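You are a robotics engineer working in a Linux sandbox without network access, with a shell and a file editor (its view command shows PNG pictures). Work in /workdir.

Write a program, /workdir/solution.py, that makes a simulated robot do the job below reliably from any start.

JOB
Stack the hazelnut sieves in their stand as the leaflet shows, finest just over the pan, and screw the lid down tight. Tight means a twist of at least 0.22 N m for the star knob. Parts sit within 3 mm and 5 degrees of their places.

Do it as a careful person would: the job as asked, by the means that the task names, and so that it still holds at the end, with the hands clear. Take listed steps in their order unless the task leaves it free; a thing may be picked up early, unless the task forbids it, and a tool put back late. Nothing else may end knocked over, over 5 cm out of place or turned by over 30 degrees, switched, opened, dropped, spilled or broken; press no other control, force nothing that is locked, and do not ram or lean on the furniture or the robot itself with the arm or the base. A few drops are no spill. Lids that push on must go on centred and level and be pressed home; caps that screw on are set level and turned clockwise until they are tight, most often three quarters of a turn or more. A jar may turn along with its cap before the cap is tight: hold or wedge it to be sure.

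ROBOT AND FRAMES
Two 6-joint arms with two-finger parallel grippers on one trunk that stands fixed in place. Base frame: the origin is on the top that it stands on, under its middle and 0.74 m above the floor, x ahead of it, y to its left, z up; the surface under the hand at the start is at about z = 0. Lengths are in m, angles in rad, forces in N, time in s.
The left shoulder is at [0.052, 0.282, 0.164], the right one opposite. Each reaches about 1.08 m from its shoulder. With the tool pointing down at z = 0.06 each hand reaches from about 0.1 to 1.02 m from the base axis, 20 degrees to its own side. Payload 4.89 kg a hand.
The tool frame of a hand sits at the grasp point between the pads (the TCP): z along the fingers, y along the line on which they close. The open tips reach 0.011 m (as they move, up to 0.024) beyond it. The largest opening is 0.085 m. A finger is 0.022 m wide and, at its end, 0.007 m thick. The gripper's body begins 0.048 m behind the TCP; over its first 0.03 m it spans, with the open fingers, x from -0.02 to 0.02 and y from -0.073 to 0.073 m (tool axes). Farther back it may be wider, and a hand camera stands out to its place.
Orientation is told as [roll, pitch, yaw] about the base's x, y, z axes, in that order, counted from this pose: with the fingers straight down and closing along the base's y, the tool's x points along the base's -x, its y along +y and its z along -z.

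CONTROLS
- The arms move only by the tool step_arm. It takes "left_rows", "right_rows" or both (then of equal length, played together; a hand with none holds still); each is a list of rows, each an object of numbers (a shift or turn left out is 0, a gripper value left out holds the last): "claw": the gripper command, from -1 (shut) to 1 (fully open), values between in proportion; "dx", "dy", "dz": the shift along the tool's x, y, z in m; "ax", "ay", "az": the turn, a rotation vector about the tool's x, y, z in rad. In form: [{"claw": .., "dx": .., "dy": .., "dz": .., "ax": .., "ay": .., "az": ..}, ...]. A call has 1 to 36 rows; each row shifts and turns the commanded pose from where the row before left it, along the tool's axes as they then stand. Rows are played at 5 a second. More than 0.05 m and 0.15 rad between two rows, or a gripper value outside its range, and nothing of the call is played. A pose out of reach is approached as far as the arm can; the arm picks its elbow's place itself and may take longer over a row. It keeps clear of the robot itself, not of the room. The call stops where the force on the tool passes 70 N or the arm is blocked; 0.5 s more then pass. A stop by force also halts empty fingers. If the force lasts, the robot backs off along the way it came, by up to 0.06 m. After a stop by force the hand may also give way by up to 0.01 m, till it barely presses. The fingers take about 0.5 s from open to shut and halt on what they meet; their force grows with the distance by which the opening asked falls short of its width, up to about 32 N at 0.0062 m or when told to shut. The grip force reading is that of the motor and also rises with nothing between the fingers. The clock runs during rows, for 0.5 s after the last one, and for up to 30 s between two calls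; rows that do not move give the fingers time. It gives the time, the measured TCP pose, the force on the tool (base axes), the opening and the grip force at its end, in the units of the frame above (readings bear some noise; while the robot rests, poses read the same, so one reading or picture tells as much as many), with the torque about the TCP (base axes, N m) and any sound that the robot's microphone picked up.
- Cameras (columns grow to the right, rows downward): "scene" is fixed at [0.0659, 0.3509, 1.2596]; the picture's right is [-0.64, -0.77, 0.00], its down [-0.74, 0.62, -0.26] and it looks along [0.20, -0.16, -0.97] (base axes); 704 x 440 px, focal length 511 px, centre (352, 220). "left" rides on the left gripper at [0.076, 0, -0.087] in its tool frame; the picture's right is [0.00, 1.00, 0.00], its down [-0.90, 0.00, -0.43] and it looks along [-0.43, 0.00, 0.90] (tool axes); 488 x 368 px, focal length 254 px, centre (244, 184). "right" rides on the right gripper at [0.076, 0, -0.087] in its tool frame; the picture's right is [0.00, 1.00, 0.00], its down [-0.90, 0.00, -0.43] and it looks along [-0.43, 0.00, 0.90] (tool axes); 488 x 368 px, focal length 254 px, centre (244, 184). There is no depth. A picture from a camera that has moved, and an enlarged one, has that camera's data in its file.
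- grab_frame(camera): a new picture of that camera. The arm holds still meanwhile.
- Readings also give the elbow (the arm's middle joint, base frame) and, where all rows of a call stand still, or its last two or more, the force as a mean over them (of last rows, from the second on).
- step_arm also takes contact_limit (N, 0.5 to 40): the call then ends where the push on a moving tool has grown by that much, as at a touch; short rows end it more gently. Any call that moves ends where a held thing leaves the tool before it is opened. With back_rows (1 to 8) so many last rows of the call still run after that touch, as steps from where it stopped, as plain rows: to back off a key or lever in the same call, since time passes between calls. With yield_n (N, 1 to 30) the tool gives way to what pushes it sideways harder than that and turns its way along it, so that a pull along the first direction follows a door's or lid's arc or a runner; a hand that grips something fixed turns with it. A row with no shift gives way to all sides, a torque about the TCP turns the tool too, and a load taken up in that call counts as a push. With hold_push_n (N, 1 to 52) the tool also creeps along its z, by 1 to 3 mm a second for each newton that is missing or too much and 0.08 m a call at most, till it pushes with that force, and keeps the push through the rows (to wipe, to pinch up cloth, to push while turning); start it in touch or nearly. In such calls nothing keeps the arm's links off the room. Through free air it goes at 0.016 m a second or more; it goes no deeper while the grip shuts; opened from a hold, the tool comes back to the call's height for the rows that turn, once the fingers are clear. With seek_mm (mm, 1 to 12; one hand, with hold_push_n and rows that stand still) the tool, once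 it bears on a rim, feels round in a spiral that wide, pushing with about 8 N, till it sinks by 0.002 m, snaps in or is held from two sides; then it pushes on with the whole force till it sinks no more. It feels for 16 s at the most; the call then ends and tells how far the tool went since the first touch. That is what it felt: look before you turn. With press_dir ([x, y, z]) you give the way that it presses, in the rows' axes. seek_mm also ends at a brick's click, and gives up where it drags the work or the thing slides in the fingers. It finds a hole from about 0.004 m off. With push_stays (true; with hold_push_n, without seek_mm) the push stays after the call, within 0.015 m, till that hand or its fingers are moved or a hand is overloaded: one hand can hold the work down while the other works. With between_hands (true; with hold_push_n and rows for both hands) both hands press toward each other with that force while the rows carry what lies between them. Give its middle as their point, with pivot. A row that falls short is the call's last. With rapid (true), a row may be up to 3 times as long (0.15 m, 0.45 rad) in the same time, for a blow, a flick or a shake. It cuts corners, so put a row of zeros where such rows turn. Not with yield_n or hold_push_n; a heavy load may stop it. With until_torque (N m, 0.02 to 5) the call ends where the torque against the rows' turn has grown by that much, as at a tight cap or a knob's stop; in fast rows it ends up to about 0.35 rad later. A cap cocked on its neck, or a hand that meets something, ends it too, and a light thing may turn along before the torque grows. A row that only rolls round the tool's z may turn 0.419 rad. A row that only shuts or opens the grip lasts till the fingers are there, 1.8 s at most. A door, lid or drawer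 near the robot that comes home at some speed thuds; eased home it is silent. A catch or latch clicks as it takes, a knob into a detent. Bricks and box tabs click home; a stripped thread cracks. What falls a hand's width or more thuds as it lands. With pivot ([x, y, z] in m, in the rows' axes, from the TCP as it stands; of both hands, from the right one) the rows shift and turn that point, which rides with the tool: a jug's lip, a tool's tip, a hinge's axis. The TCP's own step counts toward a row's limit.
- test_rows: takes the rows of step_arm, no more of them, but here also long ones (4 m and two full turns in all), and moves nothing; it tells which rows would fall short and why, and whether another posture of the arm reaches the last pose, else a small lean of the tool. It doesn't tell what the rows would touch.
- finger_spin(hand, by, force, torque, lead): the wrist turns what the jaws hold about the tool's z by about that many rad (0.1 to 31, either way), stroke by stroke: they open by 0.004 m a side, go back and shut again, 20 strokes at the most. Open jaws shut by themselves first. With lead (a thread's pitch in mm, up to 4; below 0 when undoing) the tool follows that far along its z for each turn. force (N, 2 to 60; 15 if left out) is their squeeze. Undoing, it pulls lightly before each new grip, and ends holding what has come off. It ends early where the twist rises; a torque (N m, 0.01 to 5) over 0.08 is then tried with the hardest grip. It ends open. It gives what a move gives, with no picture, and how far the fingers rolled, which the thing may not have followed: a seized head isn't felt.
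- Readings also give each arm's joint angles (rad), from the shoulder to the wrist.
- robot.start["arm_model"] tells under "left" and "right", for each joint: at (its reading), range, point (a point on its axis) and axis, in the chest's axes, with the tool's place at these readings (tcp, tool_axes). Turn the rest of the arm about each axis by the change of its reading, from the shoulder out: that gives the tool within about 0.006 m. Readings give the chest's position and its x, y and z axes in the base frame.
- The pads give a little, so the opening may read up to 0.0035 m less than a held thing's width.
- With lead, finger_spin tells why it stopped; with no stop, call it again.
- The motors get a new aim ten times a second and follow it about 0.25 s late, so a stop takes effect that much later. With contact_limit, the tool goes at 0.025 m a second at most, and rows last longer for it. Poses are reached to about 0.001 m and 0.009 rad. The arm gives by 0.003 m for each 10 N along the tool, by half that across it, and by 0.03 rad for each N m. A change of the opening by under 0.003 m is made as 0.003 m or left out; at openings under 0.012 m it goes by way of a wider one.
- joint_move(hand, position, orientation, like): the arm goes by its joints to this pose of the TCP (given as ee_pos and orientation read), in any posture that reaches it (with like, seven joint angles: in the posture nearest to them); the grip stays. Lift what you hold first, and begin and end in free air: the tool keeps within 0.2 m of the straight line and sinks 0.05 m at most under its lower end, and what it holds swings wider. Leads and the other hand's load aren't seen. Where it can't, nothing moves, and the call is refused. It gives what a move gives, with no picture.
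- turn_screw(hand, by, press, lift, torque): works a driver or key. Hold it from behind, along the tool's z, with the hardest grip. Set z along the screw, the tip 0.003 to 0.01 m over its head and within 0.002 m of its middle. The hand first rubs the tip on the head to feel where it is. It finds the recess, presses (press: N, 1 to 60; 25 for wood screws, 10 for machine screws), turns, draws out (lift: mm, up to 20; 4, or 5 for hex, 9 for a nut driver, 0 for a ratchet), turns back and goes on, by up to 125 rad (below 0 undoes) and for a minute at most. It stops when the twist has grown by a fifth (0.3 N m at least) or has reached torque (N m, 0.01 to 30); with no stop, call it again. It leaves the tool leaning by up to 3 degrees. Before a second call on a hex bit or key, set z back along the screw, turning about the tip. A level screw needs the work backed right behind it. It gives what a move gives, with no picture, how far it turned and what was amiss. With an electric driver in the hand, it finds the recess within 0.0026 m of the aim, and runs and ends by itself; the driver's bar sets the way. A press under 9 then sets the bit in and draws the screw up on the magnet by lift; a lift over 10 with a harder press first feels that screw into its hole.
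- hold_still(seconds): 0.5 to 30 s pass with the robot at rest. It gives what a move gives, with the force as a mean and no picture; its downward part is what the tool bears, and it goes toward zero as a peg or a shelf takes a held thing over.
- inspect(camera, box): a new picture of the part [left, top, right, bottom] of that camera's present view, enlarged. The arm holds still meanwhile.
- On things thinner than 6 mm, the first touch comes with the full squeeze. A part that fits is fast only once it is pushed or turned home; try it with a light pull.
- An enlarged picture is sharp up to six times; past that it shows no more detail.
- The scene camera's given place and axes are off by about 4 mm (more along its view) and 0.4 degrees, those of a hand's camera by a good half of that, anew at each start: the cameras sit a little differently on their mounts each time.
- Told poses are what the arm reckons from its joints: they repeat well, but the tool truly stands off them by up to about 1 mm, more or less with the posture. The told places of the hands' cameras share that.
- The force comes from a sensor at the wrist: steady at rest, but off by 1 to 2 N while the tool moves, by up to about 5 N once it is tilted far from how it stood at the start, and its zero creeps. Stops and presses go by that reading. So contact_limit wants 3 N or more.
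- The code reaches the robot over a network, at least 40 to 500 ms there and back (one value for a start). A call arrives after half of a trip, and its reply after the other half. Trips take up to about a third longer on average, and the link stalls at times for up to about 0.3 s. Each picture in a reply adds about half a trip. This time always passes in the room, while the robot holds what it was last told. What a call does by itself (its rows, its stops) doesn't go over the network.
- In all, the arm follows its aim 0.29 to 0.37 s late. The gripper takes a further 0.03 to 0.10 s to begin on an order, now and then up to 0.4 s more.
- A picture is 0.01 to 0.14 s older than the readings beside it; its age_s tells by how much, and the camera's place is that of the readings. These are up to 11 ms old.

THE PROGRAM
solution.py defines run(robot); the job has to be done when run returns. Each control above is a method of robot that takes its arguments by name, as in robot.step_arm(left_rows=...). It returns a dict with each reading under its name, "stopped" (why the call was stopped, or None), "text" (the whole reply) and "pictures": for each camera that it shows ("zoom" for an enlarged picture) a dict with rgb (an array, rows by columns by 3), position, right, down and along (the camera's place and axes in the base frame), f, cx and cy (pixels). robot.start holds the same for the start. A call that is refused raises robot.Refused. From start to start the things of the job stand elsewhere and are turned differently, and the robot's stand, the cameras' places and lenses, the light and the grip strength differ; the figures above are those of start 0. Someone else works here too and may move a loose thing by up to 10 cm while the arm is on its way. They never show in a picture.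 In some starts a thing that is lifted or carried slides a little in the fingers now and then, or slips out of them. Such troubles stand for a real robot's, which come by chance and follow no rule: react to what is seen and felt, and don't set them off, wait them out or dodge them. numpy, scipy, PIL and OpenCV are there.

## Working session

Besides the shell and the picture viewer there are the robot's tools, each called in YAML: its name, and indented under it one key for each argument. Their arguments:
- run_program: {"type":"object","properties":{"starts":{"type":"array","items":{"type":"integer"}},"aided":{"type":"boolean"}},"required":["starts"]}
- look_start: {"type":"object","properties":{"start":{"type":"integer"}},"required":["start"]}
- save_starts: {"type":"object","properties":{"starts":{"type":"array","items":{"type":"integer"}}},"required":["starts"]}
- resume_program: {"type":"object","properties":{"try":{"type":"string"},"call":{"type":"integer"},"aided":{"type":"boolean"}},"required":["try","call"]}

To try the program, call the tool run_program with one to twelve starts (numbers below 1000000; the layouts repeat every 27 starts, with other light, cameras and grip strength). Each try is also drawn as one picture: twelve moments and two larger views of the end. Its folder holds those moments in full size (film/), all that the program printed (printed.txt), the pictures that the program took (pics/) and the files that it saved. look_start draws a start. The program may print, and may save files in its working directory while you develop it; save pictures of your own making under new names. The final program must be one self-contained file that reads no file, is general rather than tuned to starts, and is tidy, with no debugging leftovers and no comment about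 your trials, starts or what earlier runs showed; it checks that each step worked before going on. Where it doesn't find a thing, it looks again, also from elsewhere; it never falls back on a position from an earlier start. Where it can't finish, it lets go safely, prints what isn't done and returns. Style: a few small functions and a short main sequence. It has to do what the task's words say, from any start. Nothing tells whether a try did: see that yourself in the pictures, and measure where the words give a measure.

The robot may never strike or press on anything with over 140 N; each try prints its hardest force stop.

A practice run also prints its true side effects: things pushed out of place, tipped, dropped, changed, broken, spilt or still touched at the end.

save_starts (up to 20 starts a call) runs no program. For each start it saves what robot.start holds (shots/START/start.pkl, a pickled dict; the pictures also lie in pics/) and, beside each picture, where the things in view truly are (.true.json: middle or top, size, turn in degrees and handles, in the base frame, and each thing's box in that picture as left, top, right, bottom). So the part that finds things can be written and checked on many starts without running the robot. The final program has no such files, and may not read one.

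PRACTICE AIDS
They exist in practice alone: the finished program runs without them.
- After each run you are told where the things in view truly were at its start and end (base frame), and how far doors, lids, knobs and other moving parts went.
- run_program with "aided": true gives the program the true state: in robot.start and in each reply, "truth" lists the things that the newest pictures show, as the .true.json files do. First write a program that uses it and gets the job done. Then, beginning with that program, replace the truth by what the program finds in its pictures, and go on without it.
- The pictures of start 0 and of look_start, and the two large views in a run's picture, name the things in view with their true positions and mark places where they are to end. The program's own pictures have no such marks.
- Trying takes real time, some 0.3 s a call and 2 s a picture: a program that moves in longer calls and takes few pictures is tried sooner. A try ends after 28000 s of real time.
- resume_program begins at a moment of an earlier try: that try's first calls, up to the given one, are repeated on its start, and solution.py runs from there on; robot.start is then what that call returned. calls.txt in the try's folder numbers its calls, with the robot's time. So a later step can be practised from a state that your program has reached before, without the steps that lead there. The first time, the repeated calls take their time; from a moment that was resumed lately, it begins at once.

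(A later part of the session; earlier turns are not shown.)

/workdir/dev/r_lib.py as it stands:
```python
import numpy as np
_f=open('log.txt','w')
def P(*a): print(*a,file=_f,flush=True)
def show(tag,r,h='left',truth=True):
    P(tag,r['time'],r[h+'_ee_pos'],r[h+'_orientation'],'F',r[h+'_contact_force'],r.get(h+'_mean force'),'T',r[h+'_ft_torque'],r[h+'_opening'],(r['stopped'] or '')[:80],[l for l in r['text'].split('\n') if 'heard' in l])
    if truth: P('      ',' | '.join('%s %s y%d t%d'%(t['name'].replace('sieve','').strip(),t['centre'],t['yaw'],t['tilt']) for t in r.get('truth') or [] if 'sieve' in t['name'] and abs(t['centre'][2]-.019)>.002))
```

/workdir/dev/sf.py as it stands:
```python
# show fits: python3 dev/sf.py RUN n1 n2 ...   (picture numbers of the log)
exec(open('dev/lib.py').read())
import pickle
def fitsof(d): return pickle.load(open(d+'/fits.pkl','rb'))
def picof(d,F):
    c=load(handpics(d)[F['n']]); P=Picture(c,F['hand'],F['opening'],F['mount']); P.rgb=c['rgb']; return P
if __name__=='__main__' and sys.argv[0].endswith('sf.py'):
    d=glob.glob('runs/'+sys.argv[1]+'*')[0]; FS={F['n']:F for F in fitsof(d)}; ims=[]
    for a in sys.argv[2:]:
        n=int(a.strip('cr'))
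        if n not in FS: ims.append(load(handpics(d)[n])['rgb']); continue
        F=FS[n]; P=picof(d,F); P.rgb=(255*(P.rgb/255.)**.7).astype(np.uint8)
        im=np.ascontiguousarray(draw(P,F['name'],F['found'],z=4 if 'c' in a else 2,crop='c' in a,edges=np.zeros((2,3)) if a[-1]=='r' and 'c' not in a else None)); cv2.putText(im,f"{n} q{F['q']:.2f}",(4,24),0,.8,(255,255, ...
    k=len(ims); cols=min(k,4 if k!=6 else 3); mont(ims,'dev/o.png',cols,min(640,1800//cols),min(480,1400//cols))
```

```bash
cd /workdir; sed -n '1,75p' runs/039_start120/log.txt | cut -c1-230
```

```text
  14.3 parts True {'red': [[0.58, -0.114, 0.0]], 'yellow': [[0.24, 0.394, 0.0]], 'green': [[0.212, 0.054, 0.0]], 'blue': [[0.224, 0.226, 0.0]], 'lid': [[0.432, 0.238, 0.524]], 'pan': [[0.392, -0.214, 0.0]], 'knob': [[0.14, -0.23, 
  42.0 calib left [-0.0004  0.0003 -0.0025 -0.0003  0.001  -0.0002] [ 0.3793  0.0709 -0.003 ]
  75.3 calib right [-0.0009  0.0007 -0.002  -0.0017  0.0031 -0.001 ] [ 0.3793  0.0697 -0.0048]
  82.7 approach right [ 0.3628 -0.1633  0.036   0.      0.      0.5236]
  82.7   fit#14 identify<identify pan q 0.11 [ 0.362  -0.2138  0.      0.      0.      0.    ] d [-30.    0.2   0.    0.    0.    0. ] op 0.0300
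  82.7   fit#14 identify<identify pan q 0.89 [ 0.3379 -0.2105  0.      0.      0.      0.    ] d [-54.1   3.5   0.    0.    0.    0. ] op 0.0300
  82.7 identified pan [ 0.3379 -0.2105  0.      0.      0.      0.    ] tilt 0.00 0.3 s
  86.1 approach right [ 0.3086 -0.1598  0.036   0.      0.      0.5236]
  90.0     right {'contact_limit': 8} -> [ 0.3086 -0.1601  0.0353  0.      0.      0.525 ] op 0.0300 F [-0.1  0.7  0.2]   
  90.0   fit#15 take<fetch pan q 0.23 [ 0.3307 -0.2112  0.      0.      0.      0.    ] d [-7.2 -0.7  0.   0.   0.   0. ] op 0.0300
  90.0   fit#15 take<fetch pan q 0.45 [ 0.3229 -0.2101  0.      0.      0.      0.    ] d [-14.9   0.3   0.    0.    0.    0. ] op 0.0300
  90.0 PRINT Trouble with the pan: it has moved.
  96.6     right {'contact_limit': 20} -> [ 0.3084 -0.1602  0.1054  0.      0.      0.525 ] op 0.0400 F [-0.3  0.3 -0.6]   
 112.8 parts True {'red': [[0.576, -0.114, 0.0]], 'yellow': [[0.236, 0.394, 0.0]], 'green': [[0.212, 0.054, 0.0]], 'blue': [[0.224, 0.226, 0.0]], 'lid': [[0.432, 0.238, 0.524]], 'pan': [[0.316, -0.21, 0.0]], 'knob': [[0.14, -0.23,
 122.0 approach right [ 0.3311 -0.2665  0.036   0.      0.      0.2618]
 122.0   fit#20 identify<identify pan q 0.83 [ 0.3204 -0.2086  0.      0.      0.      0.    ] d [4.4 1.4 0.  0.  0.  0. ] op 0.0304
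 122.0 identified pan [ 0.3204 -0.2086  0.      0.      0.      0.    ] tilt 0.00 0.2 s
 125.4 approach right [ 0.3204 -0.2671  0.036   0.      0.      0.    ]
 129.2     right {'contact_limit': 8} -> [ 0.321  -0.2677  0.0354 -0.003   0.      0.    ] op 0.0304 F [-0.2 -0.1  0.2]   
 129.2   fit#21 take<fetch pan q 0.81 [ 0.3206 -0.2085  0.      0.      0.      0.    ] d [0.1 0.1 0.  0.  0.  0. ] op 0.0304
 131.1   fit#22 check_hold<take pan q 0.85 [ 0.3205 -0.2093  0.      0.0009  0.0016 -0.    ] d [ 0.  -0.7  0.   0.9  1.6 -0. ] op 0.0044
 133.1   fit#23 check_hold<fetch pan q 0.86 [ 0.3203 -0.2092  0.0692 -0.0015 -0.0014  0.    ] d [ 0.  -0.3 -1.5 -4.5  0.6  0. ] op 0.0044
 137.7 approach right [ 0.3282  0.0402  0.0667  0.0015 -0.0006 -1.052 ]
 137.7   fit#24 check_hold<put pan q 0.91 [ 0.3786  0.0695  0.2637 -0.0015 -0.0004 -1.054 ] d [-0.  -0.4 -2.  -4.5 -3.4 -0. ] op 0.0044
 140.3   fit#25 check_hold<put pan q 0.97 [ 0.3793  0.0696  0.0652  0.0038  0.0041 -1.054 ] d [-0.7 -0.3 -1.9 -1.2  1.1  0. ] op 0.0044
 144.5     right {'contact_limit': 4} -> [ 0.3295  0.0404  0.079   0.      0.003  -1.054 ] op 0.0044 F [ 0.2 -0.4 -1.3]   
 148.6     right {'contact_limit': 3} -> [ 0.3298  0.0406  0.0653  0.     -0.003  -1.054 ] op 0.0044 F [ 0.3 -0.2  0.2] stopped in row 17 (right hand): the force on the tool change  
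 148.6   fit#26 check_hold<put pan q 0.92 [ 0.3801  0.0696  0.0292  0.0032 -0.0019 -1.054 ] d [-1.1 -0.4 -0.9  0.2  1.1  0. ] op 0.0044
 151.7   fit#27 in_place<bring pan q 0.90 [ 0.3796  0.0694  0.0297 -0.      0.0001 -0.0048] d [ 0.3 -0.3 -0.3 -0.   0.1 -0. ] op 0.0300
 160.1 approach right [ 0.5609 -0.0575  0.036   0.      0.      0.2618]
 160.1   fit#28 identify<identify red q 0.89 [ 0.5807 -0.114   0.      0.      0.      0.    ] d [4.7 0.  0.  0.  0.  0. ] op 0.0300
 160.1 identified red [ 0.5807 -0.114   0.      0.      0.      0.    ] tilt 0.00 0.2 s
 163.4 approach right [ 0.5656 -0.0575  0.036   0.      0.      0.2618]
 166.9     right {'contact_limit': 8} -> [ 0.5654 -0.0569  0.0358  0.      0.001   0.266 ] op 0.0300 F [-0.2  0.1  0.2]   
 166.9   fit#29 take<fetch red q 0.78 [ 0.5809 -0.1142  0.      0.      0.      0.    ] d [ 0.1 -0.2  0.   0.   0.   0. ] op 0.0300
 168.6   fit#30 check_hold<take red q 0.80 [ 0.5802 -0.113  -0.0005  0.0001 -0.0007  0.    ] d [-0.5  0.9 -0.5  0.1 -0.7  0. ] op 0.0048
 170.5   fit#31 check_hold<fetch red q 0.88 [ 0.5797 -0.1133  0.0687  0.0033  0.0017 -0.001 ] d [-0.6  1.  -0.5  0.4  0.9  0. ] op 0.0048
 175.2 approach right [ 0.3234  0.0852  0.0982 -0.0017  0.0012  1.3004]
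 175.2   fit#32 check_hold<put red q 0.84 [0.3798 0.0703 0.2632 0.0039 0.004  1.041 ] d [-0.6  0.4 -0.4  6.1 -0.6  0. ] op 0.0048
 177.7   fit#33 check_hold<put red q 0.85 [ 0.3795  0.0694  0.0957 -0.0008  0.0048  1.039 ] d [-0.6  0.5 -0.6  6.1  2.5 -0. ] op 0.0048
 181.8     right {'contact_limit': 4} -> [ 0.3228  0.0848  0.1095 -0.012   0.002   1.305 ] op 0.0048 F [ 0.  0. -1.]   
 185.6     right {'contact_limit': 3} -> [ 0.3229  0.0845  0.0979 -0.012   0.002   1.305 ] op 0.0048 F [0.  0.  0.5] stopped in row 15 (right hand): the force on the tool change  
 185.6   fit#34 check_hold<put red q 0.89 [ 0.3795  0.0701  0.0616 -0.0062 -0.0011  1.047 ] d [-0.8  1.  -0.7  4.5  1.7 -0. ] op 0.0048
 188.9   fit#35 in_place<bring red q 0.88 [ 0.3789  0.0704  0.0609 -0.0001  0.0016 -0.0048] d [-0.4  0.7 -1.1 -0.1  1.6 -0. ] op 0.0300
 198.0 approach left [0.2696 0.3459 0.0365 0.     0.4    0.5236]
 198.0   fit#36 identify<identify yellow q 0.95 [0.2331 0.4021 0.     0.     0.     0.    ] d [-2.9  8.1  0.   0.   0.   0. ] op 0.0304
 198.0 identified yellow [0.2331 0.4021 0.     0.     0.     0.    ] tilt 0.00 0.2 s
 201.2 approach left [0.2667 0.354  0.0365 0.     0.4    0.5236]
 205.0     left {'contact_limit': 8} -> [0.2657 0.3547 0.0365 0.002  0.403  0.525 ] op 0.0304 F [0.  0.  1.5]   
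 205.0   fit#37 take<fetch yellow q 0.87 [0.2331 0.4022 0.     0.     0.     0.    ] d [0.1 0.  0.  0.  0.  0. ] op 0.0304
 206.9   fit#38 check_hold<take yellow q 0.95 [ 0.2347  0.4034 -0.      0.0123  0.01    0.    ] d [ 1.6  1.3 -0.  12.3 10.   0. ] op 0.0048
 208.9   fit#39 check_hold<fetch yellow q 0.94 [0.2584 0.4168 0.0648 0.0062 0.0088 0.    ] d [1.7 1.  0.6 6.7 8.  0. ] op 0.0048
 215.6 approach left [ 0.3229  0.084   0.1308 -0.0106  0.3984 -1.8393]
 215.6   fit#40 check_hold<put yellow q 0.93 [ 0.3784  0.0718  0.2632  0.003  -0.0029 -2.3636] d [-0.6 -0.2  0.9 11.2  8.8 -0. ] op 0.0048
 217.8   fit#41 check_hold<put yellow q 0.88 [ 0.3792  0.0709  0.1283 -0.0036 -0.0051 -2.3603] d [-0.8  0.2  0.3  4.5  3.  -0. ] op 0.0048
 222.0     left {'contact_limit': 4} -> [ 0.3229  0.0816  0.1429 -0.007   0.403  -1.84  ] op 0.0048 F [ 0.4  0.1 -1.7]   
 225.8     left {'contact_limit': 3} -> [ 0.3228  0.0819  0.131  -0.005   0.401  -1.839 ] op 0.0048 F [ 0.   0.3 -0.4] stopped in row 15 (left hand): the force on the tool changed  
 225.8   fit#42 check_hold<put yellow q 0.95 [ 0.3801  0.0697  0.0975  0.0104  0.0055 -2.361 ] d [ 0.2 -0.9  3.6 13.9  8.6  0. ] op 0.0048
 227.6   fit#43 check_hold<put yellow q 0.89 [ 0.3767  0.0728  0.1265 -0.0349 -0.0223 -2.3574] d [ -2.2   1.    1.4 -22.6 -14.1   0.3] op 0.0072
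 232.0     left {'contact_limit': 4} -> [ 0.3229  0.0812  0.14    0.03    0.405  -1.822 ] op 0.0072 F [ 0.6 -0.6 -2.2]   
 234.5     left {'contact_limit': 3} -> [ 0.323   0.0812  0.1342  0.035   0.406  -1.818 ] op 0.0072 F [ 0.   0.  -0.7] stopped in row 9 (left hand): the force on the tool changed   
 234.5   fit#44 check_hold<put yellow q 0.94 [ 0.3794  0.0707  0.102   0.0255  0.0199 -2.3555] d [-2.1  0.6  2.7 -0.2  0.1  0. ] op 0.0072
 236.3   fit#45 check_hold<put yellow q 0.91 [ 0.381   0.0713  0.1272 -0.0297 -0.0188 -2.3562] d [ -2.2   0.9   1.  -24.5 -11.2   0.2] op 0.0072
 240.6     left {'contact_limit': 4} -> [ 0.3251  0.0816  0.1401  0.03    0.395  -1.822 ] op 0.0072 F [ 0.2 -0.5 -1.2]   
 243.3     left {'contact_limit': 3} -> [ 0.3258  0.0809  0.1335  0.039   0.394  -1.817 ] op 0.0072 F [ 0.6  0.2 -1. ] stopped in row 10 (left hand): the force on the tool changed  
 243.3   fit#46 check_hold<put yellow q 0.96 [ 0.3819  0.07    0.1038  0.038   0.013  -2.3559] d [-2.5  0.7  5.   2.9  1.7  0.1] op 0.0072
 245.2   fit#47 check_hold<put yellow q 0.87 [ 0.3768  0.0712  0.1243 -0.0339 -0.0185 -2.3642] d [ -2.1   0.9   1.1 -22.2 -12.9   0.3] op 0.0072
 249.5     left {'contact_limit': 4} -> [ 0.3209  0.0821  0.1409  0.024   0.403  -1.824 ] op 0.0072 F [ 0.  -0.8 -1.9]   
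 251.5     left {'contact_limit': 3} -> [ 0.3212  0.0817  0.1366  0.028   0.403  -1.821 ] op 0.0072 F [ 0.3 -0.1 -1.2] stopped in row 6 (left hand): the force on the tool changed   
 251.5   fit#48 check_hold<put yellow q 0.88 [ 0.3789  0.0714  0.1017  0.0207  0.0157 -2.3558] d [-0.5  0.8  0.4 -1.1  1.8  0. ] op 0.0072
 253.3   fit#49 check_hold<put yellow q 0.82 [ 0.3796  0.0724  0.1269 -0.0277 -0.0145 -2.3628] d [ -0.8   0.8  -1.5 -24.7 -10.5   0.2] op 0.0072
 257.5     left {'contact_limit': 4} -> [ 0.3229  0.0833  0.1429  0.028   0.396  -1.829 ] op 0.0072 F [ 0.2  0.1 -2.4]   
 260.5     left {'contact_limit': 3} -> [ 0.3237  0.0788  0.1438  0.056   0.394  -1.824 ] op 0.0096 F [-4.8 -8.3 14. ] stopped in row 12 (left hand): the force on the tool changed  
 260.5   fit#50 check_hold<put yellow q 0.31 [ 0.3812  0.0667  0.1059  0.0029 -0.007  -2.3699] d [ -1.4   0.3  -4.1 -45.6 -26.4  -0.7] op 0.0096
 260.5   fit#50 check_hold<put yellow q 0.41 [ 0.3797  0.0704  0.1029 -0.0365  0.0753 -2.3668] d [ -2.9   4.1  -7.2 -85.   55.9   2.4] op 0.0096
```

View /workdir/runs/039_start120/film.png

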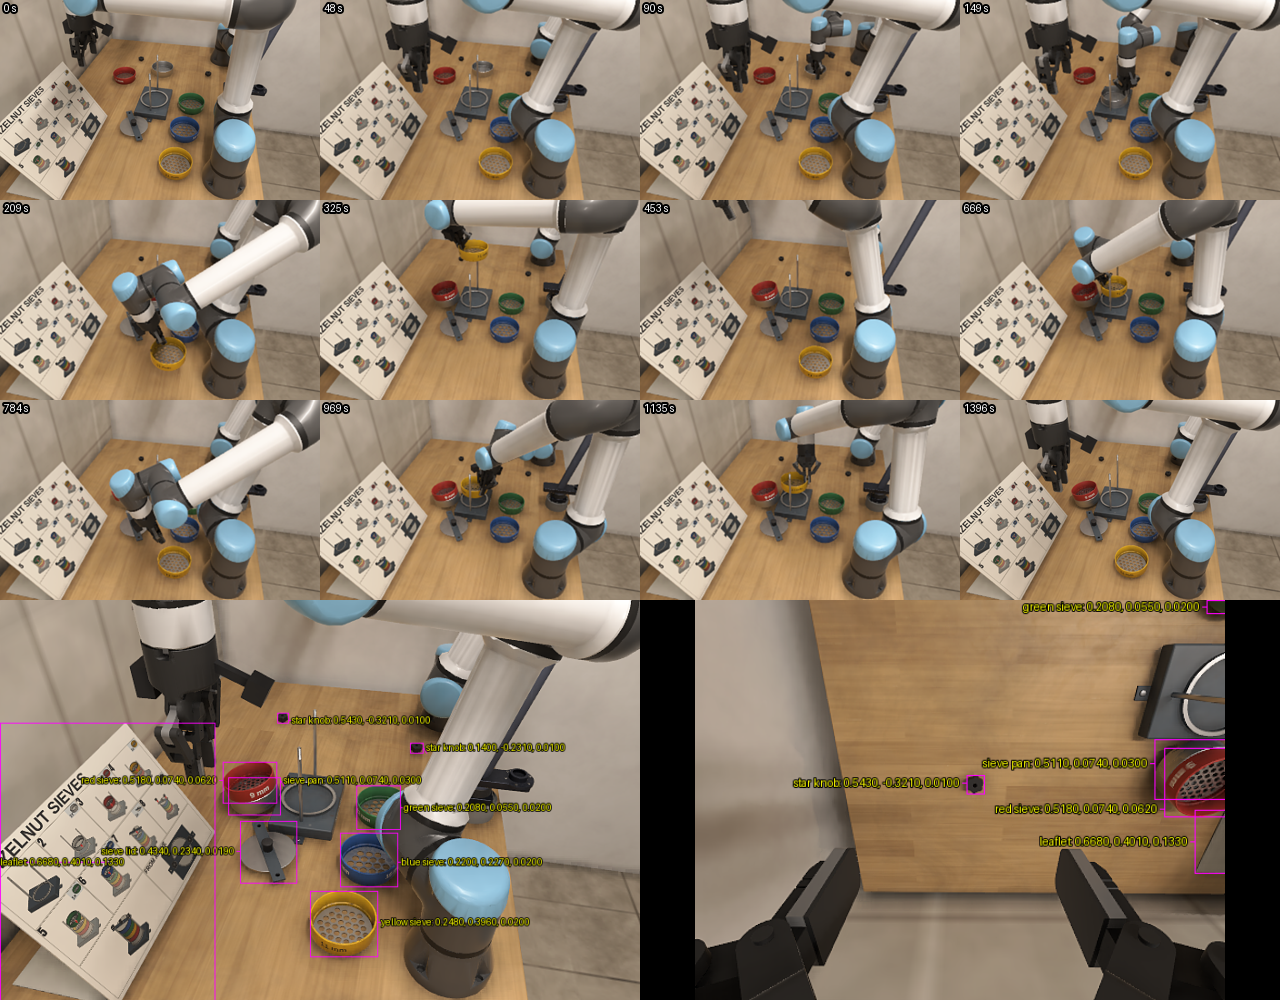

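```bash
cd /workdir; grep -n " 21[78]\.\| 22[0-9]\.\| 23[0-4]\." runs/039_start120/calls.txt | cut -c1-100; sed -n '76,100p' runs/039_start120/log.txt | cut -c1-200; python3 dev/sf.py 039_start120 35 41 42 43 44 49 50 51; sed -n '/approach.*/,$p' runs/039_start136/log.txt | head -50 | cut -c1-200
```

```text
136:136 217.8 s step_arm
137:137 218.0 s grab_frame
139:139 222.0 s step_arm
140:140 225.8 s step_arm
141:141 226.0 s grab_frame
142:142 227.6 s step_arm
143:143 227.9 s grab_frame
144:144 229.5 s step_arm
145:145 232.0 s step_arm
146:146 234.5 s step_arm
147:147 234.7 s grab_frame
 263.7 PRINT Trouble with the yellow: the left arm did not arrive: it fell short.
 269.2     left {'contact_limit': 20} -> [ 0.3238  0.0756  0.2999  0.079   0.32   -1.812 ] op 0.0092 F [ 0.5  0.2 -2.3]   
 280.1     left {'contact_limit': 4} -> [0.2683 0.3527 0.0477 0.004  0.395  0.52  ] op 0.0092 F [-0.4  0.   1.1]   
 281.5     left {'contact_limit': 3} -> [0.2682 0.3525 0.0465 0.002  0.396  0.52  ] op 0.0092 F [-0.3 -0.2  0.6] stopped in row 4 (left hand): the force on the tool changed   
 301.4 parts True {'yellow': [[0.24, 0.386, 0.0]], 'green': [[0.208, 0.058, 0.0]], 'blue': [[0.224, 0.222, 0.0]], 'lid': [[0.432, 0.238, 0.524]], 'knob': [[0.14, -0.23, 0.0], [0.544, -0.326, 0.0]]}
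 310.2 approach left [0.2736 0.3379 0.0365 0.     0.4    0.5236]
 310.2   fit#55 identify<identify yellow q 0.97 [0.2338 0.3965 0.     0.     0.     0.    ] d [-6.2 10.5  0.   0.   0.   0. ] op 0.0300
 310.2 identified yellow [0.2338 0.3965 0.     0.     0.     0.    ] tilt 0.00 0.2 s
 313.5 approach left [0.2674 0.3483 0.0365 0.     0.4    0.5236]
 317.1     left {'contact_limit': 8} -> [0.2671 0.3484 0.0363 0.     0.403  0.522 ] op 0.0300 F [-0.4  0.1  1.4]   
 317.1   fit#56 take<fetch yellow q 0.84 [0.2336 0.3966 0.     0.     0.     0.    ] d [-0.1  0.2  0.   0.   0.   0. ] op 0.0300
 318.8   fit#57 check_hold<take yellow q 0.94 [ 0.2349  0.3962 -0.      0.0025  0.0015  0.    ] d [ 1.2 -0.2 -0.   2.5  1.5  0. ] op 0.0052
 320.7   fit#58 check_hold<fetch yellow q 0.94 [ 0.2579  0.4104  0.0645 -0.0005 -0.0004  0.002 ] d [ 1.2 -0.2 -0.7 -0.5 -0.4  0. ] op 0.0052
 325.4 approach left [ 0.4368  0.059   0.1309 -0.0033  0.4031  1.3027]
 325.4   fit#59 check_hold<put yellow q 0.92 [ 0.3791  0.0708  0.2633  0.0033 -0.0018  0.7852] d [ 1.   0.8 -0.7  0.7 -1.   0. ] op 0.0052
 327.6   fit#60 check_hold<put yellow q 0.88 [ 0.3797  0.0712  0.1292  0.0024 -0.0011  0.7862] d [ 1.2  1.  -0.1 -0.2 -0.3 -0. ] op 0.0052
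 331.9     left {'contact_limit': 4} -> [ 0.4371  0.0581  0.1425 -0.004   0.401   1.297 ] op 0.0052 F [-0.5  0.5 -0.3]   
 337.3     left {'contact_limit': 3} -> [ 0.437   0.0589  0.1199 -0.004   0.401   1.297 ] op 0.0052 F [-0.7  0.3 -0.5]   
 337.3   fit#61 check_hold<put yellow q 0.92 [ 0.3798  0.0712  0.0827  0.0018 -0.0034  0.777 ] d [ 1.2  0.6 -0.9  0.9 -1.7  0. ] op 0.0052
 339.2   fit#62 check_hold<put yellow q 0.88 [0.38   0.0711 0.13   0.0003 0.0024 0.7788] d [ 1.1  0.6 -0.4 -1.1 -0.7 -0. ] op 0.0052
 343.4     left {'contact_limit': 4} -> [ 0.4372  0.0591  0.1427 -0.003   0.405   1.307 ] op 0.0052 F [-0.1  0.2 -0.2]   
 348.8     left {'contact_limit': 3} -> [ 0.4374  0.0596  0.1199 -0.003   0.405   1.307 ] op 0.0052 F [-0.4  0.4 -0.2]   
 348.8   fit#63 check_hold<put yellow q 0.90 [ 0.3798  0.0713  0.0829 -0.0001  0.002   0.7866] d [ 1.   0.8 -0.8  0.1 -0.2  0. ] op 0.0052
 350.8   fit#64 check_hold<put yellow q 0.89 [ 0.3811  0.0706  0.1293 -0.0002  0.0022  0.7866] d [ 1.1  0.4 -0.3  0.  -0.   0. ] op 0.0052
 355.0     left {'contact_limit': 4} -> [ 0.4387  0.0592  0.1424 -0.007   0.404   1.297 ] op 0.0052 F [ 0.   0.4 -0.5]   
  81.0 approach right [ 0.3548 -0.2033  0.036   0.      0.      0.5236]
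  81.0   fit#14 identify<identify pan q 0.81 [ 0.3864 -0.2512  0.      0.      0.      0.    ] d [2.4 2.8 0.  0.  0.  0. ] op 0.0297
  81.0 identified pan [ 0.3864 -0.2512  0.      0.      0.      0.    ] tilt 0.00 0.2 s
  83.9 approach right [ 0.3571 -0.2005  0.036   0.      0.      0.5236]
  87.8     right {'contact_limit': 8} -> [ 0.3577 -0.2002  0.0353 -0.004  -0.001   0.522 ] op 0.0297 F [0.2 0.3 0.4]   
  87.8   fit#15 take<fetch pan q 0.68 [ 0.3864 -0.2515  0.      0.      0.      0.    ] d [ 0.1 -0.3  0.   0.   0.   0. ] op 0.0297
  89.4   fit#16 check_hold<take pan q 0.78 [ 0.3868 -0.2509 -0.0004  0.0014 -0.002   0.    ] d [ 0.5  0.3 -0.4  1.4 -2.   0. ] op 0.0027
  91.2   fit#17 check_hold<fetch pan q 0.76 [ 0.3861 -0.2511  0.0692  0.0027  0.0034  0.    ] d [ 0.6  0.3 -0.8 -1.2  2.2 -0. ] op 0.0024
  95.4 approach right [ 0.3231 -0.0145  0.066  -0.004  -0.0036  1.3043]
  95.4   fit#18 check_hold<put pan q 0.81 [ 0.3794 -0.0292  0.2625 -0.0002 -0.0058  0.781 ] d [ 0.3  1.2 -1.9  0.4 -0.9  0. ] op 0.0024
  97.9   fit#19 check_hold<put pan q 0.83 [ 0.3794 -0.0298  0.0654 -0.0008 -0.0021  0.782 ] d [ 0.3  1.  -1.3 -0.1  0.7 -0. ] op 0.0024
 102.0     right {'contact_limit': 4} -> [ 0.323  -0.0146  0.0781 -0.006  -0.003   1.304 ] op 0.0024 F [ 0.1  0.6 -1.4]   
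 104.8     right {'contact_limit': 3} -> [ 0.3232 -0.0147  0.0715 -0.006  -0.003   1.304 ] op 0.0024 F [ 0.3  0.  -1.5] stopped in row 11 (right hand): the force on the tool change  
 104.8   fit#20 check_hold<put pan q 0.82 [ 0.3799 -0.0295  0.0346  0.0001 -0.0025  0.782 ] d [ 0.2  1.  -1.4  0.8  0.3  0. ] op 0.0024
 106.5   fit#21 check_hold<put pan q 0.85 [ 0.3791 -0.03    0.0639  0.0023  0.0007  0.782 ] d [ 0.2  0.9 -1.3  0.   0.6 -0. ] op 0.0024
 110.7     right {'contact_limit': 4} -> [ 0.3229 -0.0147  0.0781 -0.002  -0.004   1.304 ] op 0.0024 F [ 0.2  0.6 -1.4]   
 113.3     right {'contact_limit': 3} -> [ 0.3232 -0.0149  0.0712 -0.002  -0.002   1.304 ] op 0.0027 F [ 0.6  0.1 -1.5] stopped in row 10 (right hand): the force on the tool change  
 113.3   fit#22 check_hold<put pan q 0.78 [ 0.3797 -0.0298  0.0343  0.003  -0.0003  0.782 ] d [ 0.2  0.9 -1.2  0.8 -0.4  0. ] op 0.0027
 115.0   fit#23 check_hold<put pan q 0.84 [ 0.3813 -0.0296  0.064   0.0022 -0.0007  0.782 ] d [ 0.3  1.1 -1.4 -0.1 -0.9  0. ] op 0.0024
 119.1     right {'contact_limit': 4} -> [ 0.3243 -0.0148  0.079  -0.002  -0.004   1.304 ] op 0.0024 F [-0.1  0.3 -1.1]   
 122.3     right {'contact_limit': 3} -> [ 0.3246 -0.015   0.0691 -0.005   0.002   1.304 ] op 0.0027 F [ 0.4  1.1 -1.3] stopped in row 12 (right hand): the force on the tool change  
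 122.3   fit#24 check_hold<put pan q 0.78 [ 0.3812 -0.0299  0.0327  0.0003  0.0031  0.782 ] d [ 0.2  1.1 -0.9  2.6  1.   0. ] op 0.0027
 124.0   fit#25 check_hold<put pan q 0.84 [ 0.3786 -0.0298  0.0635 -0.0028  0.0025  0.782 ] d [ 0.2  0.7 -1.6  0.  -0.5  0. ] op 0.0024
 128.1     right {'contact_limit': 4} -> [ 0.3214 -0.0145  0.0788 -0.007   0.002   1.303 ] op 0.0024 F [ 0.   0.2 -1. ]   
 130.5     right {'contact_limit': 3} -> [ 0.3213 -0.0145  0.0734 -0.007   0.004   1.303 ] op 0.0024 F [0.2 0.1 0.9] stopped in row 9 (right hand): the force on the tool changed  
 130.5   fit#26 check_hold<put pan q 0.80 [ 0.378  -0.0297  0.0367 -0.0049  0.0022  0.781 ] d [ 0.3  1.  -1.3  0.2 -0.7  0. ] op 0.0024
 132.3   fit#27 check_hold<put pan q 0.80 [ 0.3805 -0.0282  0.0643  0.0055 -0.0057  0.782 ] d [ 0.2  0.8 -1.2 -1.2  1.9  0. ] op 0.0024
 136.4     right {'contact_limit': 4} -> [ 0.324  -0.013   0.0786 -0.002  -0.011   1.304 ] op 0.0024 F [ 0.   0.1 -1.1]   
 139.6     right {'contact_limit': 3} -> [ 0.3246 -0.0138  0.0685  0.005  -0.001   1.304 ] op 0.0027 F [ 0.2  0.  -1.4] stopped in row 13 (right hand): the force on the tool change  
 139.6   fit#28 check_hold<put pan q 0.78 [ 0.3808 -0.0288  0.0315  0.0079  0.0042  0.782 ] d [ 0.1  0.8 -0.9  0.1 -0.3 -0. ] op 0.0027
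 142.7   fit#29 in_place<bring pan q 0.65 [ 0.3851 -0.0354  0.0328 -0.0371 -0.0349 -0.0032] d [  5.4  -5.7   2.8 -37.1 -34.9   0. ] op 0.0300
 142.7 PRINT Trouble with the pan: it has not stayed on its seat.
 153.4     right {'contact_limit': 20} -> [ 0.3232 -0.0141  0.2999  0.     -0.002   1.311 ] op 0.0400 F [ 0.1 -0.1 -0.5]   
 168.7 parts False {'red': [[0.584, -0.186, 0.0]], 'yellow': [[0.476, 0.426, 0.0]], 'green': [[0.124, -0.146, 0.0]], 'blue': [[0.276, 0.25, 0.0]], 'lid': [[0.468, 0.202, 0.0]], 'knob': [[0.216, -0.006
 185.7 parts False {'red': [[0.58, -0.186, 0.0]], 'yellow': [[0.476, 0.426, 0.0]], 'green': [[0.124, -0.146, 0.0]], 'blue': [[0.272, 0.25, 0.0]], 'lid': [[0.468, 0.202, 0.0]], 'knob': [[0.216, -0.006,
 208.8 parts False {'red': [[0.58, -0.186, 0.0]], 'yellow': [[0.476, 0.426, 0.0]], 'green': [[0.124, -0.146, 0.0]], 'blue': [[0.276, 0.25, 0.0]], 'lid': [[0.468, 0.198, 0.0]], 'knob': [[0.216, -0.006,
 225.5 approach right [0.3384 0.0118 0.066  0.     0.     0.7822]
 225.5   fit#42 in_place<bring_again pan q 0.56 [ 0.381  -0.0349  0.038  -0.0102  0.     -0.0032] d [  1.3  -5.2   8.  -10.2   0.    0. ] op 0.0300
 225.5   fit#42 in_place<bring_again pan q 0.86 [ 0.3841 -0.0404  0.0345 -0.1157 -0.0427 -0.0031] d [   4.4  -10.7    4.5 -115.7  -42.7    0. ] op 0.0300
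 233.5 approach right [ 0.4372 -0.0153  0.0709 -0.      0.2     1.9196]
 233.5   fit#43 identify<identify pan q 0.93 [ 0.3835 -0.0402  0.0345 -0.1157 -0.0427 -0.0031] d [-0.6  0.2  0.   0.   0.   0. ] op 0.0300
 233.5 identified pan [ 0.3835 -0.0402  0.0345 -0.1157 -0.0427 -0.0031] tilt 0.12 0.2 s
 237.3 approach right [ 0.4366 -0.0151  0.0709 -0.      0.2     1.9196]
 240.9     right {'contact_limit': 8} -> [ 0.4365 -0.0148  0.0706  0.002   0.206   1.92  ] op 0.0300 F [0.3 0.5 0.4]   
 240.9   fit#44 take<fetch pan q 0.85 [ 0.3836 -0.0401  0.0345 -0.1157 -0.0427 -0.0031] d [0.1 0.1 0.  0.  0.  0. ] op 0.0300
 242.6   fit#45 check_hold<take pan q 0.94 [ 0.3832 -0.0397  0.0362 -0.1121 -0.0384 -0.0036] d [-0.4  0.5  1.7  3.5  4.3 -0.5] op 0.0049
 244.5   fit#46 check_hold<fetch pan q 0.96 [ 0.3788 -0.027   0.1053 -0.1128 -0.0428 -0.003 ] d [-0.3  0.6 -0.   4.1  2.4 -0.3] op 0.0049
 248.2 approach right [ 0.4379 -0.0236  0.0664 -0.0007  0.0854  1.6586]
 248.2   fit#47 check_hold<put pan q 0.91 [ 0.38   -0.0304  0.2653 -0.0034 -0.0005 -0.2637] d [-0.   0.4 -0.4  4.7  1.6 -0. ] op 0.0049
 250.8   fit#48 check_hold<put pan q 0.88 [ 0.3801 -0.0295  0.0664  0.0026  0.0037 -0.2639] d [-0.1  0.4 -0.3  8.5  2.9 -0. ] op 0.0049
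```

View /workdir/dev/o.png

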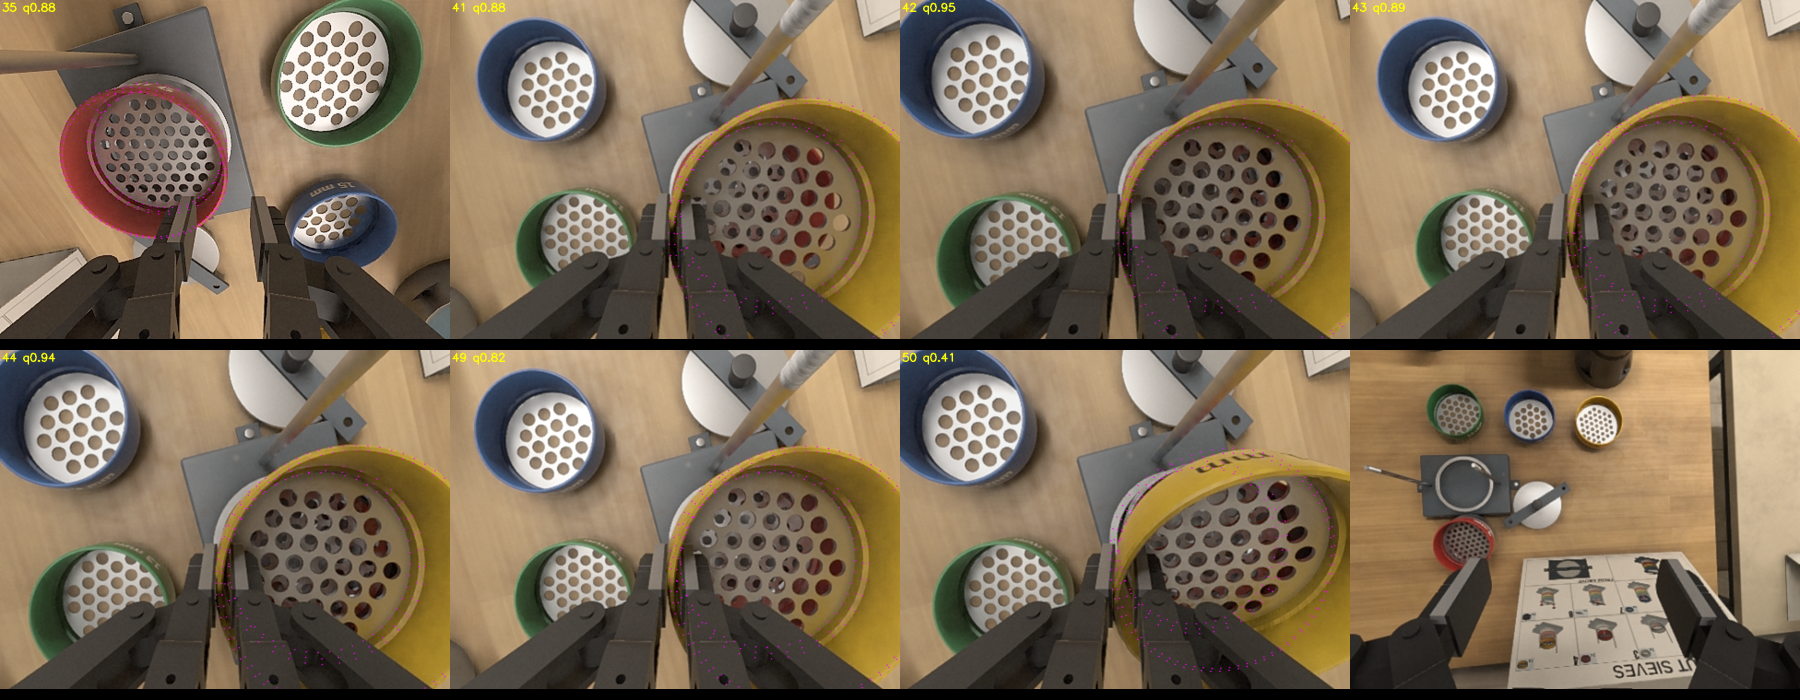

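```bash
cd /workdir; grep -n " 10[0-4]\.\| 13[69]\.\| 14[0-2]\." runs/039_start136/calls.txt | cut -c1-100; ls dev | tr '\n' ' '; for r in 030 031 032 033 034 035; do echo "== $r"; ls runs/${r}*; tail -n +12 runs/${r}*/solution.py | head -30; head -c 1500 runs/${r}*/log.txt; done 2>/dev/null | cut -c1-260
```

```text
63:63 102.0 s step_arm
64:64 104.8 s step_arm
65:65 104.9 s grab_frame
87:87 136.4 s step_arm
88:88 139.6 s step_arm
89:89 139.7 s grab_frame
90:90 141.4 s step_arm
91:91 142.7 s step_arm
92:92 142.8 s grab_frame
arm0.py b.sh ba.pkl ba.py ba2.py cases.pkl cells.pkl col.py ed.py kin.py lay.py layouts.json lib.py log.py m0.png m1.png m2.png main_dims.py main_drop.py main_fall.py main_seek.py main_test.py mm.py mont.py o.png o1.png o2.png prof.pkl r_a.py r_lib.py r_touch.py sf.py t.py t1.py t10.py t11.py t12.py t13.py t14.py t15.py t16.py t17.py t18.py t19.py t2.py t20.py t21.py t22.py t23.py t24.py t25.py t26.py t27.py t28.py t29.py t3.py t30.py t31.py t32.py t4.py t40.py t41.py t42.py t43.py t44.py t45.py t46.py t47.py t5.py t6.py t7.py t8.py t9.py u.py x0.py x1.py == 030
calls.txt
film
film.png
pics
printed.txt
solution.py
== 031
calls.txt
film
film.png
log.txt
pics
printed.txt
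solution.py
        r=robot.step_arm(left_rows=[{'dz':0.}]*2,hold_push_n=6,press_dir=[0,-0.009,1]); show('press',r)
    r=robot.grab_frame(camera='scene'); P(r.get('truth'))
start 251.6 [0.2787, -0.0097, 0.193] [0.009, 0.0, -1.046] F [0.3, 0.0, 0.7] None T [-0.02, 0.03, 0.03] 0.0028 stopped in row 14 (left hand): the force on the tool changed by as much as was a []
       pan [0.33, 0.019, 0.05] y5 t0 | red [0.33, 0.02, 0.082] y122 t0 | yellow [0.33, 0.02, 0.114] y-22 t0 | green [0.33, 0.02, 0.146] y53 t0 | blue [0.329, 0.02, 0.178] y176 t0
hold 252.8 [0.2787, -0.0097, 0.193] [0.009, 0.0, -1.046] F [0.2, -0.2, 0.5] [0.2, -0.03, 0.64] T [0.0, 0.03, 0.03] 0.0028  []
       pan [0.33, 0.019, 0.05] y5 t0 | red [0.33, 0.02, 0.082] y122 t0 | yellow [0.33, 0.02, 0.114] y-22 t0 | green [0.33, 0.02, 0.146] y53 t0 | blue [0.329, 0.02, 0.178] y176 t0
hold 253.9 [0.2787, -0.0097, 0.193] [0.009, 0.0, -1.046] F [0.2, -0.1, 0.5] [0.15, 0.0, 0.59] T [-0.01, 0.03, 0.02] 0.0028  []
       pan [0.33, 0.019, 0.05] y5 t0 | red [0.33, 0.02, 0.082] y122 t0 | yellow [0.33, 0.02, 0.114] y-22 t0 | green [0.33, 0.02, 0.146] y53 t0 | blue [0.329, 0.02, 0.178] y176 t0
hold 255.1 [0.2787, -0.0097, 0.193] [0.009, 0.0, -1.046] F [0.1, -0.1, 0.5] [0.11, 0.01, 0.59] T [-0.01, 0.02, 0.02] 0.0028  []
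       pan [0.33, 0.019, 0.05] y5 t0 | red [0.33, 0.02, 0.082] y122 t0 | yellow [0.33, 0.02, 0.114] y-22 t0 | green [0.33, 0.02, 0.146] y53 t0 | blue [0.329, 0.02, 0.178] y176 t0
hold 256.3 [0.2787, -0.0097, 0.193] [0.009, 0.0, -1.046] F [0.1, -0.1, 0.5] [0.06, 0.02, 0.55] T [0.0, 0.04, 0.02] 0.0028  []
       pan [0.33, 0.019, 0.05] y5 t0 | red [0.33, 0.02, 0.082] y122 t0 | yellow [0.== 032
calls.txt
film
film.png
log.txt
printed.txt
solution.py
            r=robot.step_arm(left_rows=[{'dz':-.004}])
            r=robot.step_arm(left_rows=[{'dz':step}]*int(.010/step+.5),contact_limit=lim); show('touch %g %g'%(step,lim),r,truth=burst(r))
            if burst(r): return
    for f in (2,3,4,5,6):
        for i in range(2):
            r=robot.step_arm(left_rows=[{'dz':0.}]*30,hold_push_n=f,press_dir=[0,-0.009,1]); show('press %g'%f,r,truth=burst(r))
            if burst(r): return
start 251.6 [0.2787, -0.0097, 0.193] [0.009, 0.0, -1.046] F [0.3, 0.0, 0.7] None T [-0.02, 0.03, 0.03] 0.0028 stopped in row 14 (left hand): the force on the tool changed by as much as was a []
       pan [0.33, 0.019, 0.05] y5 t0 | red [0.33, 0.02, 0.082] y122 t0 | yellow [0.33, 0.02, 0.114] y-22 t0 | green [0.33, 0.02, 0.146] y53 t0 | blue [0.329, 0.02, 0.178] y176 t0
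touch 0.001 3 254.6 [0.2787, -0.0096, 0.1927] [0.009, 0.0, -1.046] F [-0.3, -0.4, 1.0] None T [0.05, -0.03, -0.01] 0.0028 stopped in row 7 (left hand): the force on the tool changed by as much as was as []
touch 0.001 3 257.7 [0.2786, -0.0098, 0.1929] [0.009, 0.0, -1.046] F [-0.1, -0.3, 0.7] None T [0.03, -0.02, -0.02] 0.0028 stopped in row 7 (left hand): the force on the tool changed by as much as was as []
touch 0.001 3 260.8 [0.2784, -0.0097, 0.193] [0.009, 0.0, -1.046] F [0.1, 0.1, 0.6] None T [-0.01, 0.03, 0.01] 0.0028 stopped in row 7 (left hand): the force on the tool changed by as much as was as []
touch 0.001 3 264.0 [0.2786, -0.0096, 0.1929] [0.009, 0.0, -1.046] F [0.0, -0.3, 0.8] None T [0.04, 0.01, -0.01] 0.0028 stopped in row 7 (left hand): the force on the tool changed by as much as was as []
touch 0.001 3 267.1 [0.2784, -0.0097, 0.1931] [0.009, 0.0, -1.046] F [0.1, -0.3, 0.5] None T [0.04, 0.02, -0.01] 0.0028 stopped in row 7 (left hand): the force on the tool changed by as much as was as []
touch 0.001 3 270.3 [0.2789, -0.0092, 0.192] [0.009, 0.002, -1.046] F [-0.5, -0.2, -1.0] None T [0.0, -0.== 033
calls.txt
film
film.png
log.txt
printed.txt
solution.py
    r=robot.hold_still(seconds=.5); show('hold',r,h)
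    r=robot.step_arm(right_rows=[{'claw':-.3}]); show('open',r,h)
    r=robot.step_arm(right_rows=[{'dz':-.035}]*2); show('up',r,h)
start 113.3 [0.3218, 0.0349, 0.1037] [0.0, -0.004, 1.3] F [-0.4, 0.3, -2.0] None T [-0.01, 0.03, -0.01] 0.0029  []
       pan [0.378, 0.019, 0.087] y-94 t1
touch 116.4 [0.3215, 0.0348, 0.0743] [0.0, -0.002, 1.3] F [-0.6, 0.4, -2.3] None T [-0.02, 0.02, -0.01] 0.0029 stopped in row 12 (right hand): the force on the tool changed by as much as was  []
       pan [0.377, 0.019, 0.058] y-94 t1
press 119.0 [0.3227, 0.0354, 0.0715] [-0.005, -0.002, 1.302] F [2.8, 1.0, 0.7] [-0.05, 1.37, 2.44] T [-0.07, 0.01, 0.05] 0.0029  []
       pan [0.379, 0.02, 0.056] y-94 t2
hold 120.3 [0.3228, 0.0353, 0.0714] [-0.005, -0.002, 1.302] F [2.7, 0.8, 0.7] [2.74, 0.82, 0.74] T [-0.07, 0.0, 0.06] 0.0029  []
       pan [0.379, 0.02, 0.056] y-94 t2
open 121.6 [0.3218, 0.0342, 0.0704] [-0.005, -0.002, 1.302] F [-0.2, 0.1, -0.5] [0.45, 0.53, -0.21] T [-0.01, -0.03, 0.01] 0.03  []
       pan [0.38, 0.02, 0.05] y-90 t0
up 123.0 [0.3217, 0.0347, 0.1399] [-0.007, -0.004, 1.302] F [-0.6, 0.2, -0.6] None T [-0.02, -0.07, -0.01] 0.03  []
       pan [0.38, 0.02, 0.05] y-90 t0
== 034
calls.txt
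film
film.png
log.txt
printed.txt
solution.py
        r=robot.step_arm(left_rows=[{'dz':-.007}])
        r=robot.step_arm(left_rows=[{'dz':STEP}]*int(.014/STEP+.5),contact_limit=LIM)
        now=state(r); dz=r['left_ee_pos'][2]-z; z+=dz
        if any(abs(a[1]-b[1])>1 or a[2]>1 for a,b in zip(now,last)) or abs(dz)>.0008 or 'passed' in (r['stopped'] or ''): show('kick %d dz %.4f'%(i,dz),r)
        last=now
        if any(a[2]>2 for a in now): break
    show('end %d'%i,r)
kick 15 dz 0.0074 295.2 [0.2784, -0.0108, 0.1997] [0.035, -0.005, -1.042] F [-2.0, 0.7, 10.6] None T [0.26, -0.71, 0.08] 0.0032 stopped in row 5 (left hand): the force on the tool passed its limit at 117 N (t []
       pan [0.329, 0.015, 0.056] y-3 t4 | red [0.33, 0.017, 0.088] y106 t4 | yellow [0.331, 0.019, 0.12] y-33 t4 | green [0.331, 0.02, 0.157] y44 t2 | blue [0.329, 0.019, 0.189] y177 t2
end 15 295.2 [0.2784, -0.0108, 0.1997] [0.035, -0.005, -1.042] F [-2.0, 0.7, 10.6] None T [0.26, -0.71, 0.08] 0.0032 stopped in row 5 (left hand): the force on the tool passed its limit at 117 N (t []
       pan [0.329, 0.015, 0.056] y-3 t4 | red [0.33, 0.017, 0.088] y106 t4 | yellow [0.331, 0.019, 0.12] y-33 t4 | green [0.331, 0.02, 0.157] y44 t2 | blue [0.329, 0.019, 0.189] y177 t2
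== 035
calls.txt
film
film.png
log.txt
printed.txt
solution.py
        r=robot.step_arm(left_rows=[{'dz':-.007}])
        r=robot.step_arm(left_rows=[{'dz':STEP}]*int(.014/STEP+.5),contact_limit=LIM)
        now=state(r); dz=r['left_ee_pos'][2]-z; z+=dz
        if any(abs(a[1]-b[1])>1 or a[2]>1 for a,b in zip(now,last)) or abs(dz)>.0008 or 'passed' in (r['stopped'] or ''): show('kick %d dz %.4f'%(i,dz),r)
        last=now
        if any(a[2]>2 for a in now): break
    show('end %d'%i,r)
kick 6 dz -0.0006 277.9 [0.2787, -0.0094, 0.1924] [0.009, 0.0, -1.046] F [-0.3, -0.5, -1.2] None T [0.01, -0.04, -0.03] 0.0028 stopped in row 10 (left hand): the force on the tool changed by as much as was a []
       pan [0.33, 0.02, 0.05] y4 t0 | red [0.33, 0.02, 0.082] y104 t0 | yellow [0.33, 0.02, 0.114] y-37 t0 | green [0.329, 0.02, 0.146] y41 t0 | blue [0.329, 0.021, 0.18] y176 t0
kick 7 dz -0.0015 282.1 [0.2784, -0.0095, 0.1909] [0.009, 0.0, -1.046] F [-0.1, 0.1, 0.9] None T [-0.03, -0.01, 0.0] 0.0028 stopped in row 12 (left hand): the force on the tool changed by as much as was a []
       pan [0.33, 0.02, 0.05] y4 t0 | red [0.33, 0.02, 0.082] y104 t0 | yellow [0.33, 0.02, 0.114] y-37 t0 | green [0.329, 0.02, 0.146] y42 t0 | blue [0.329, 0.021, 0.178] y176 t0
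end 69 517.2 [0.2783, -0.0096, 0.1907] [0.009, 0.0, -1.046] F [-0.1, 0.2, 1.3] None T [-0.03, 0.03, -0.01] 0.0028 stopped in row 10 (left hand): the force on the tool changed by as much as was a []
       pan [0.33, 0.02, 0.05] y4 t0 | red [0.33, 0.02, 0.082] y104 t0 | yellow [0.329, 0.02, 0.114] y-37 t0 | green [0.329, 0.02, 0.146] y42 t0 | blue [0.329, 0.02, 0.178] y176 t0
```

```bash
cd /workdir; cat dev/r_lib.py > solution.py; cat >> solution.py <<'E'
def run(robot):
    h='right'; show('start',robot.start,h)
    r=robot.grab_frame(camera='right'); show('pic',r,h)
    r=robot.hold_still(seconds=.5); show('hold',r,h)
    r=robot.step_arm(right_rows=[{'claw':2*.03/.085-1}]); show('open',r,h)
    for i in range(3):
        r=robot.step_arm(right_rows=[{'dz':0.}]); show('wait',r,h)
    r=robot.step_arm(right_rows=[{'dz':-.035}]*2); show('up',r,h)
    for i in range(3):
        r=robot.hold_still(seconds=3); show('hold',r,h)
E
python3 dev/sf.py 039_start136 16 19 20 28 29 42
```

```text
(no output)
```

resume_program:
  try: "039_start136"
  call: 88
  aided: true

```text
start 136: the program crashed; ended at 140 s after 1 calls; force stops 0; side effects: sv pan is still touched; picture: runs/040_start136/film.png
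truly, at the start (base frame, m): sieve pan middle [0.386, -0.251, 0.02], turned 176.0 degrees; red sieve middle [0.587, -0.186, 0.02], turned -32.0 degrees; yellow sieve middle [0.476, 0.435, 0.02], turned 87.0 degrees; green sieve middle [0.124, -0.149, 0.02], turned -24.0 degrees; blue sieve middle [0.275, 0.253, 0.02], turned 127.0 degrees; sieve lid middle [0.468, 0.205, 0.019], turned -86.0 degrees; star knob middle [0.35, -0.477, 0.01], turned 150.0 degrees; star knob middle [0.219, -0.006, 0.01], turned 22.0 degrees; leaflet middle [0.7, 0.217, 0.133], turned -93.0 degrees
truly, at the end (base frame, m): sieve pan middle [0.38, -0.029, 0.053], turned -139.0 degrees; red sieve middle [0.587, -0.186, 0.02], turned -32.0 degrees; yellow sieve middle [0.476, 0.435, 0.02], turned 87.0 degrees; blue sieve middle [0.275, 0.253, 0.02], turned 127.0 degrees; sieve lid middle [0.468, 0.205, 0.019], turned -86.0 degrees; star knob middle [0.35, -0.477, 0.01], turned 150.0 degrees; star knob middle [0.219, -0.006, 0.01], turned 22.0 degrees; leaflet middle [0.7, 0.217, 0.133], turned -93.0 degrees
Traceback (most recent call last):
  File "solution.py", line 9, in run
    r=robot.grab_frame(camera='right'); show('pic',r,h)
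                                        ~~~~^^^^^^^^^^^
  File "solution.py", line 5, in show
    P(tag,r['time'],r[h+'_ee_pos'],r[h+'_orientation'],'F',r[h+'_contact_force'],r.get(h+'_mean force'),'T',r[h+'_ft_torque'],r[h+'_opening'],(r['stopped'] or '')[:80],[l for l in r['text'].split('\n') if 'heard' in l])
          ~^^^^^^^^
KeyError: 'time'
```

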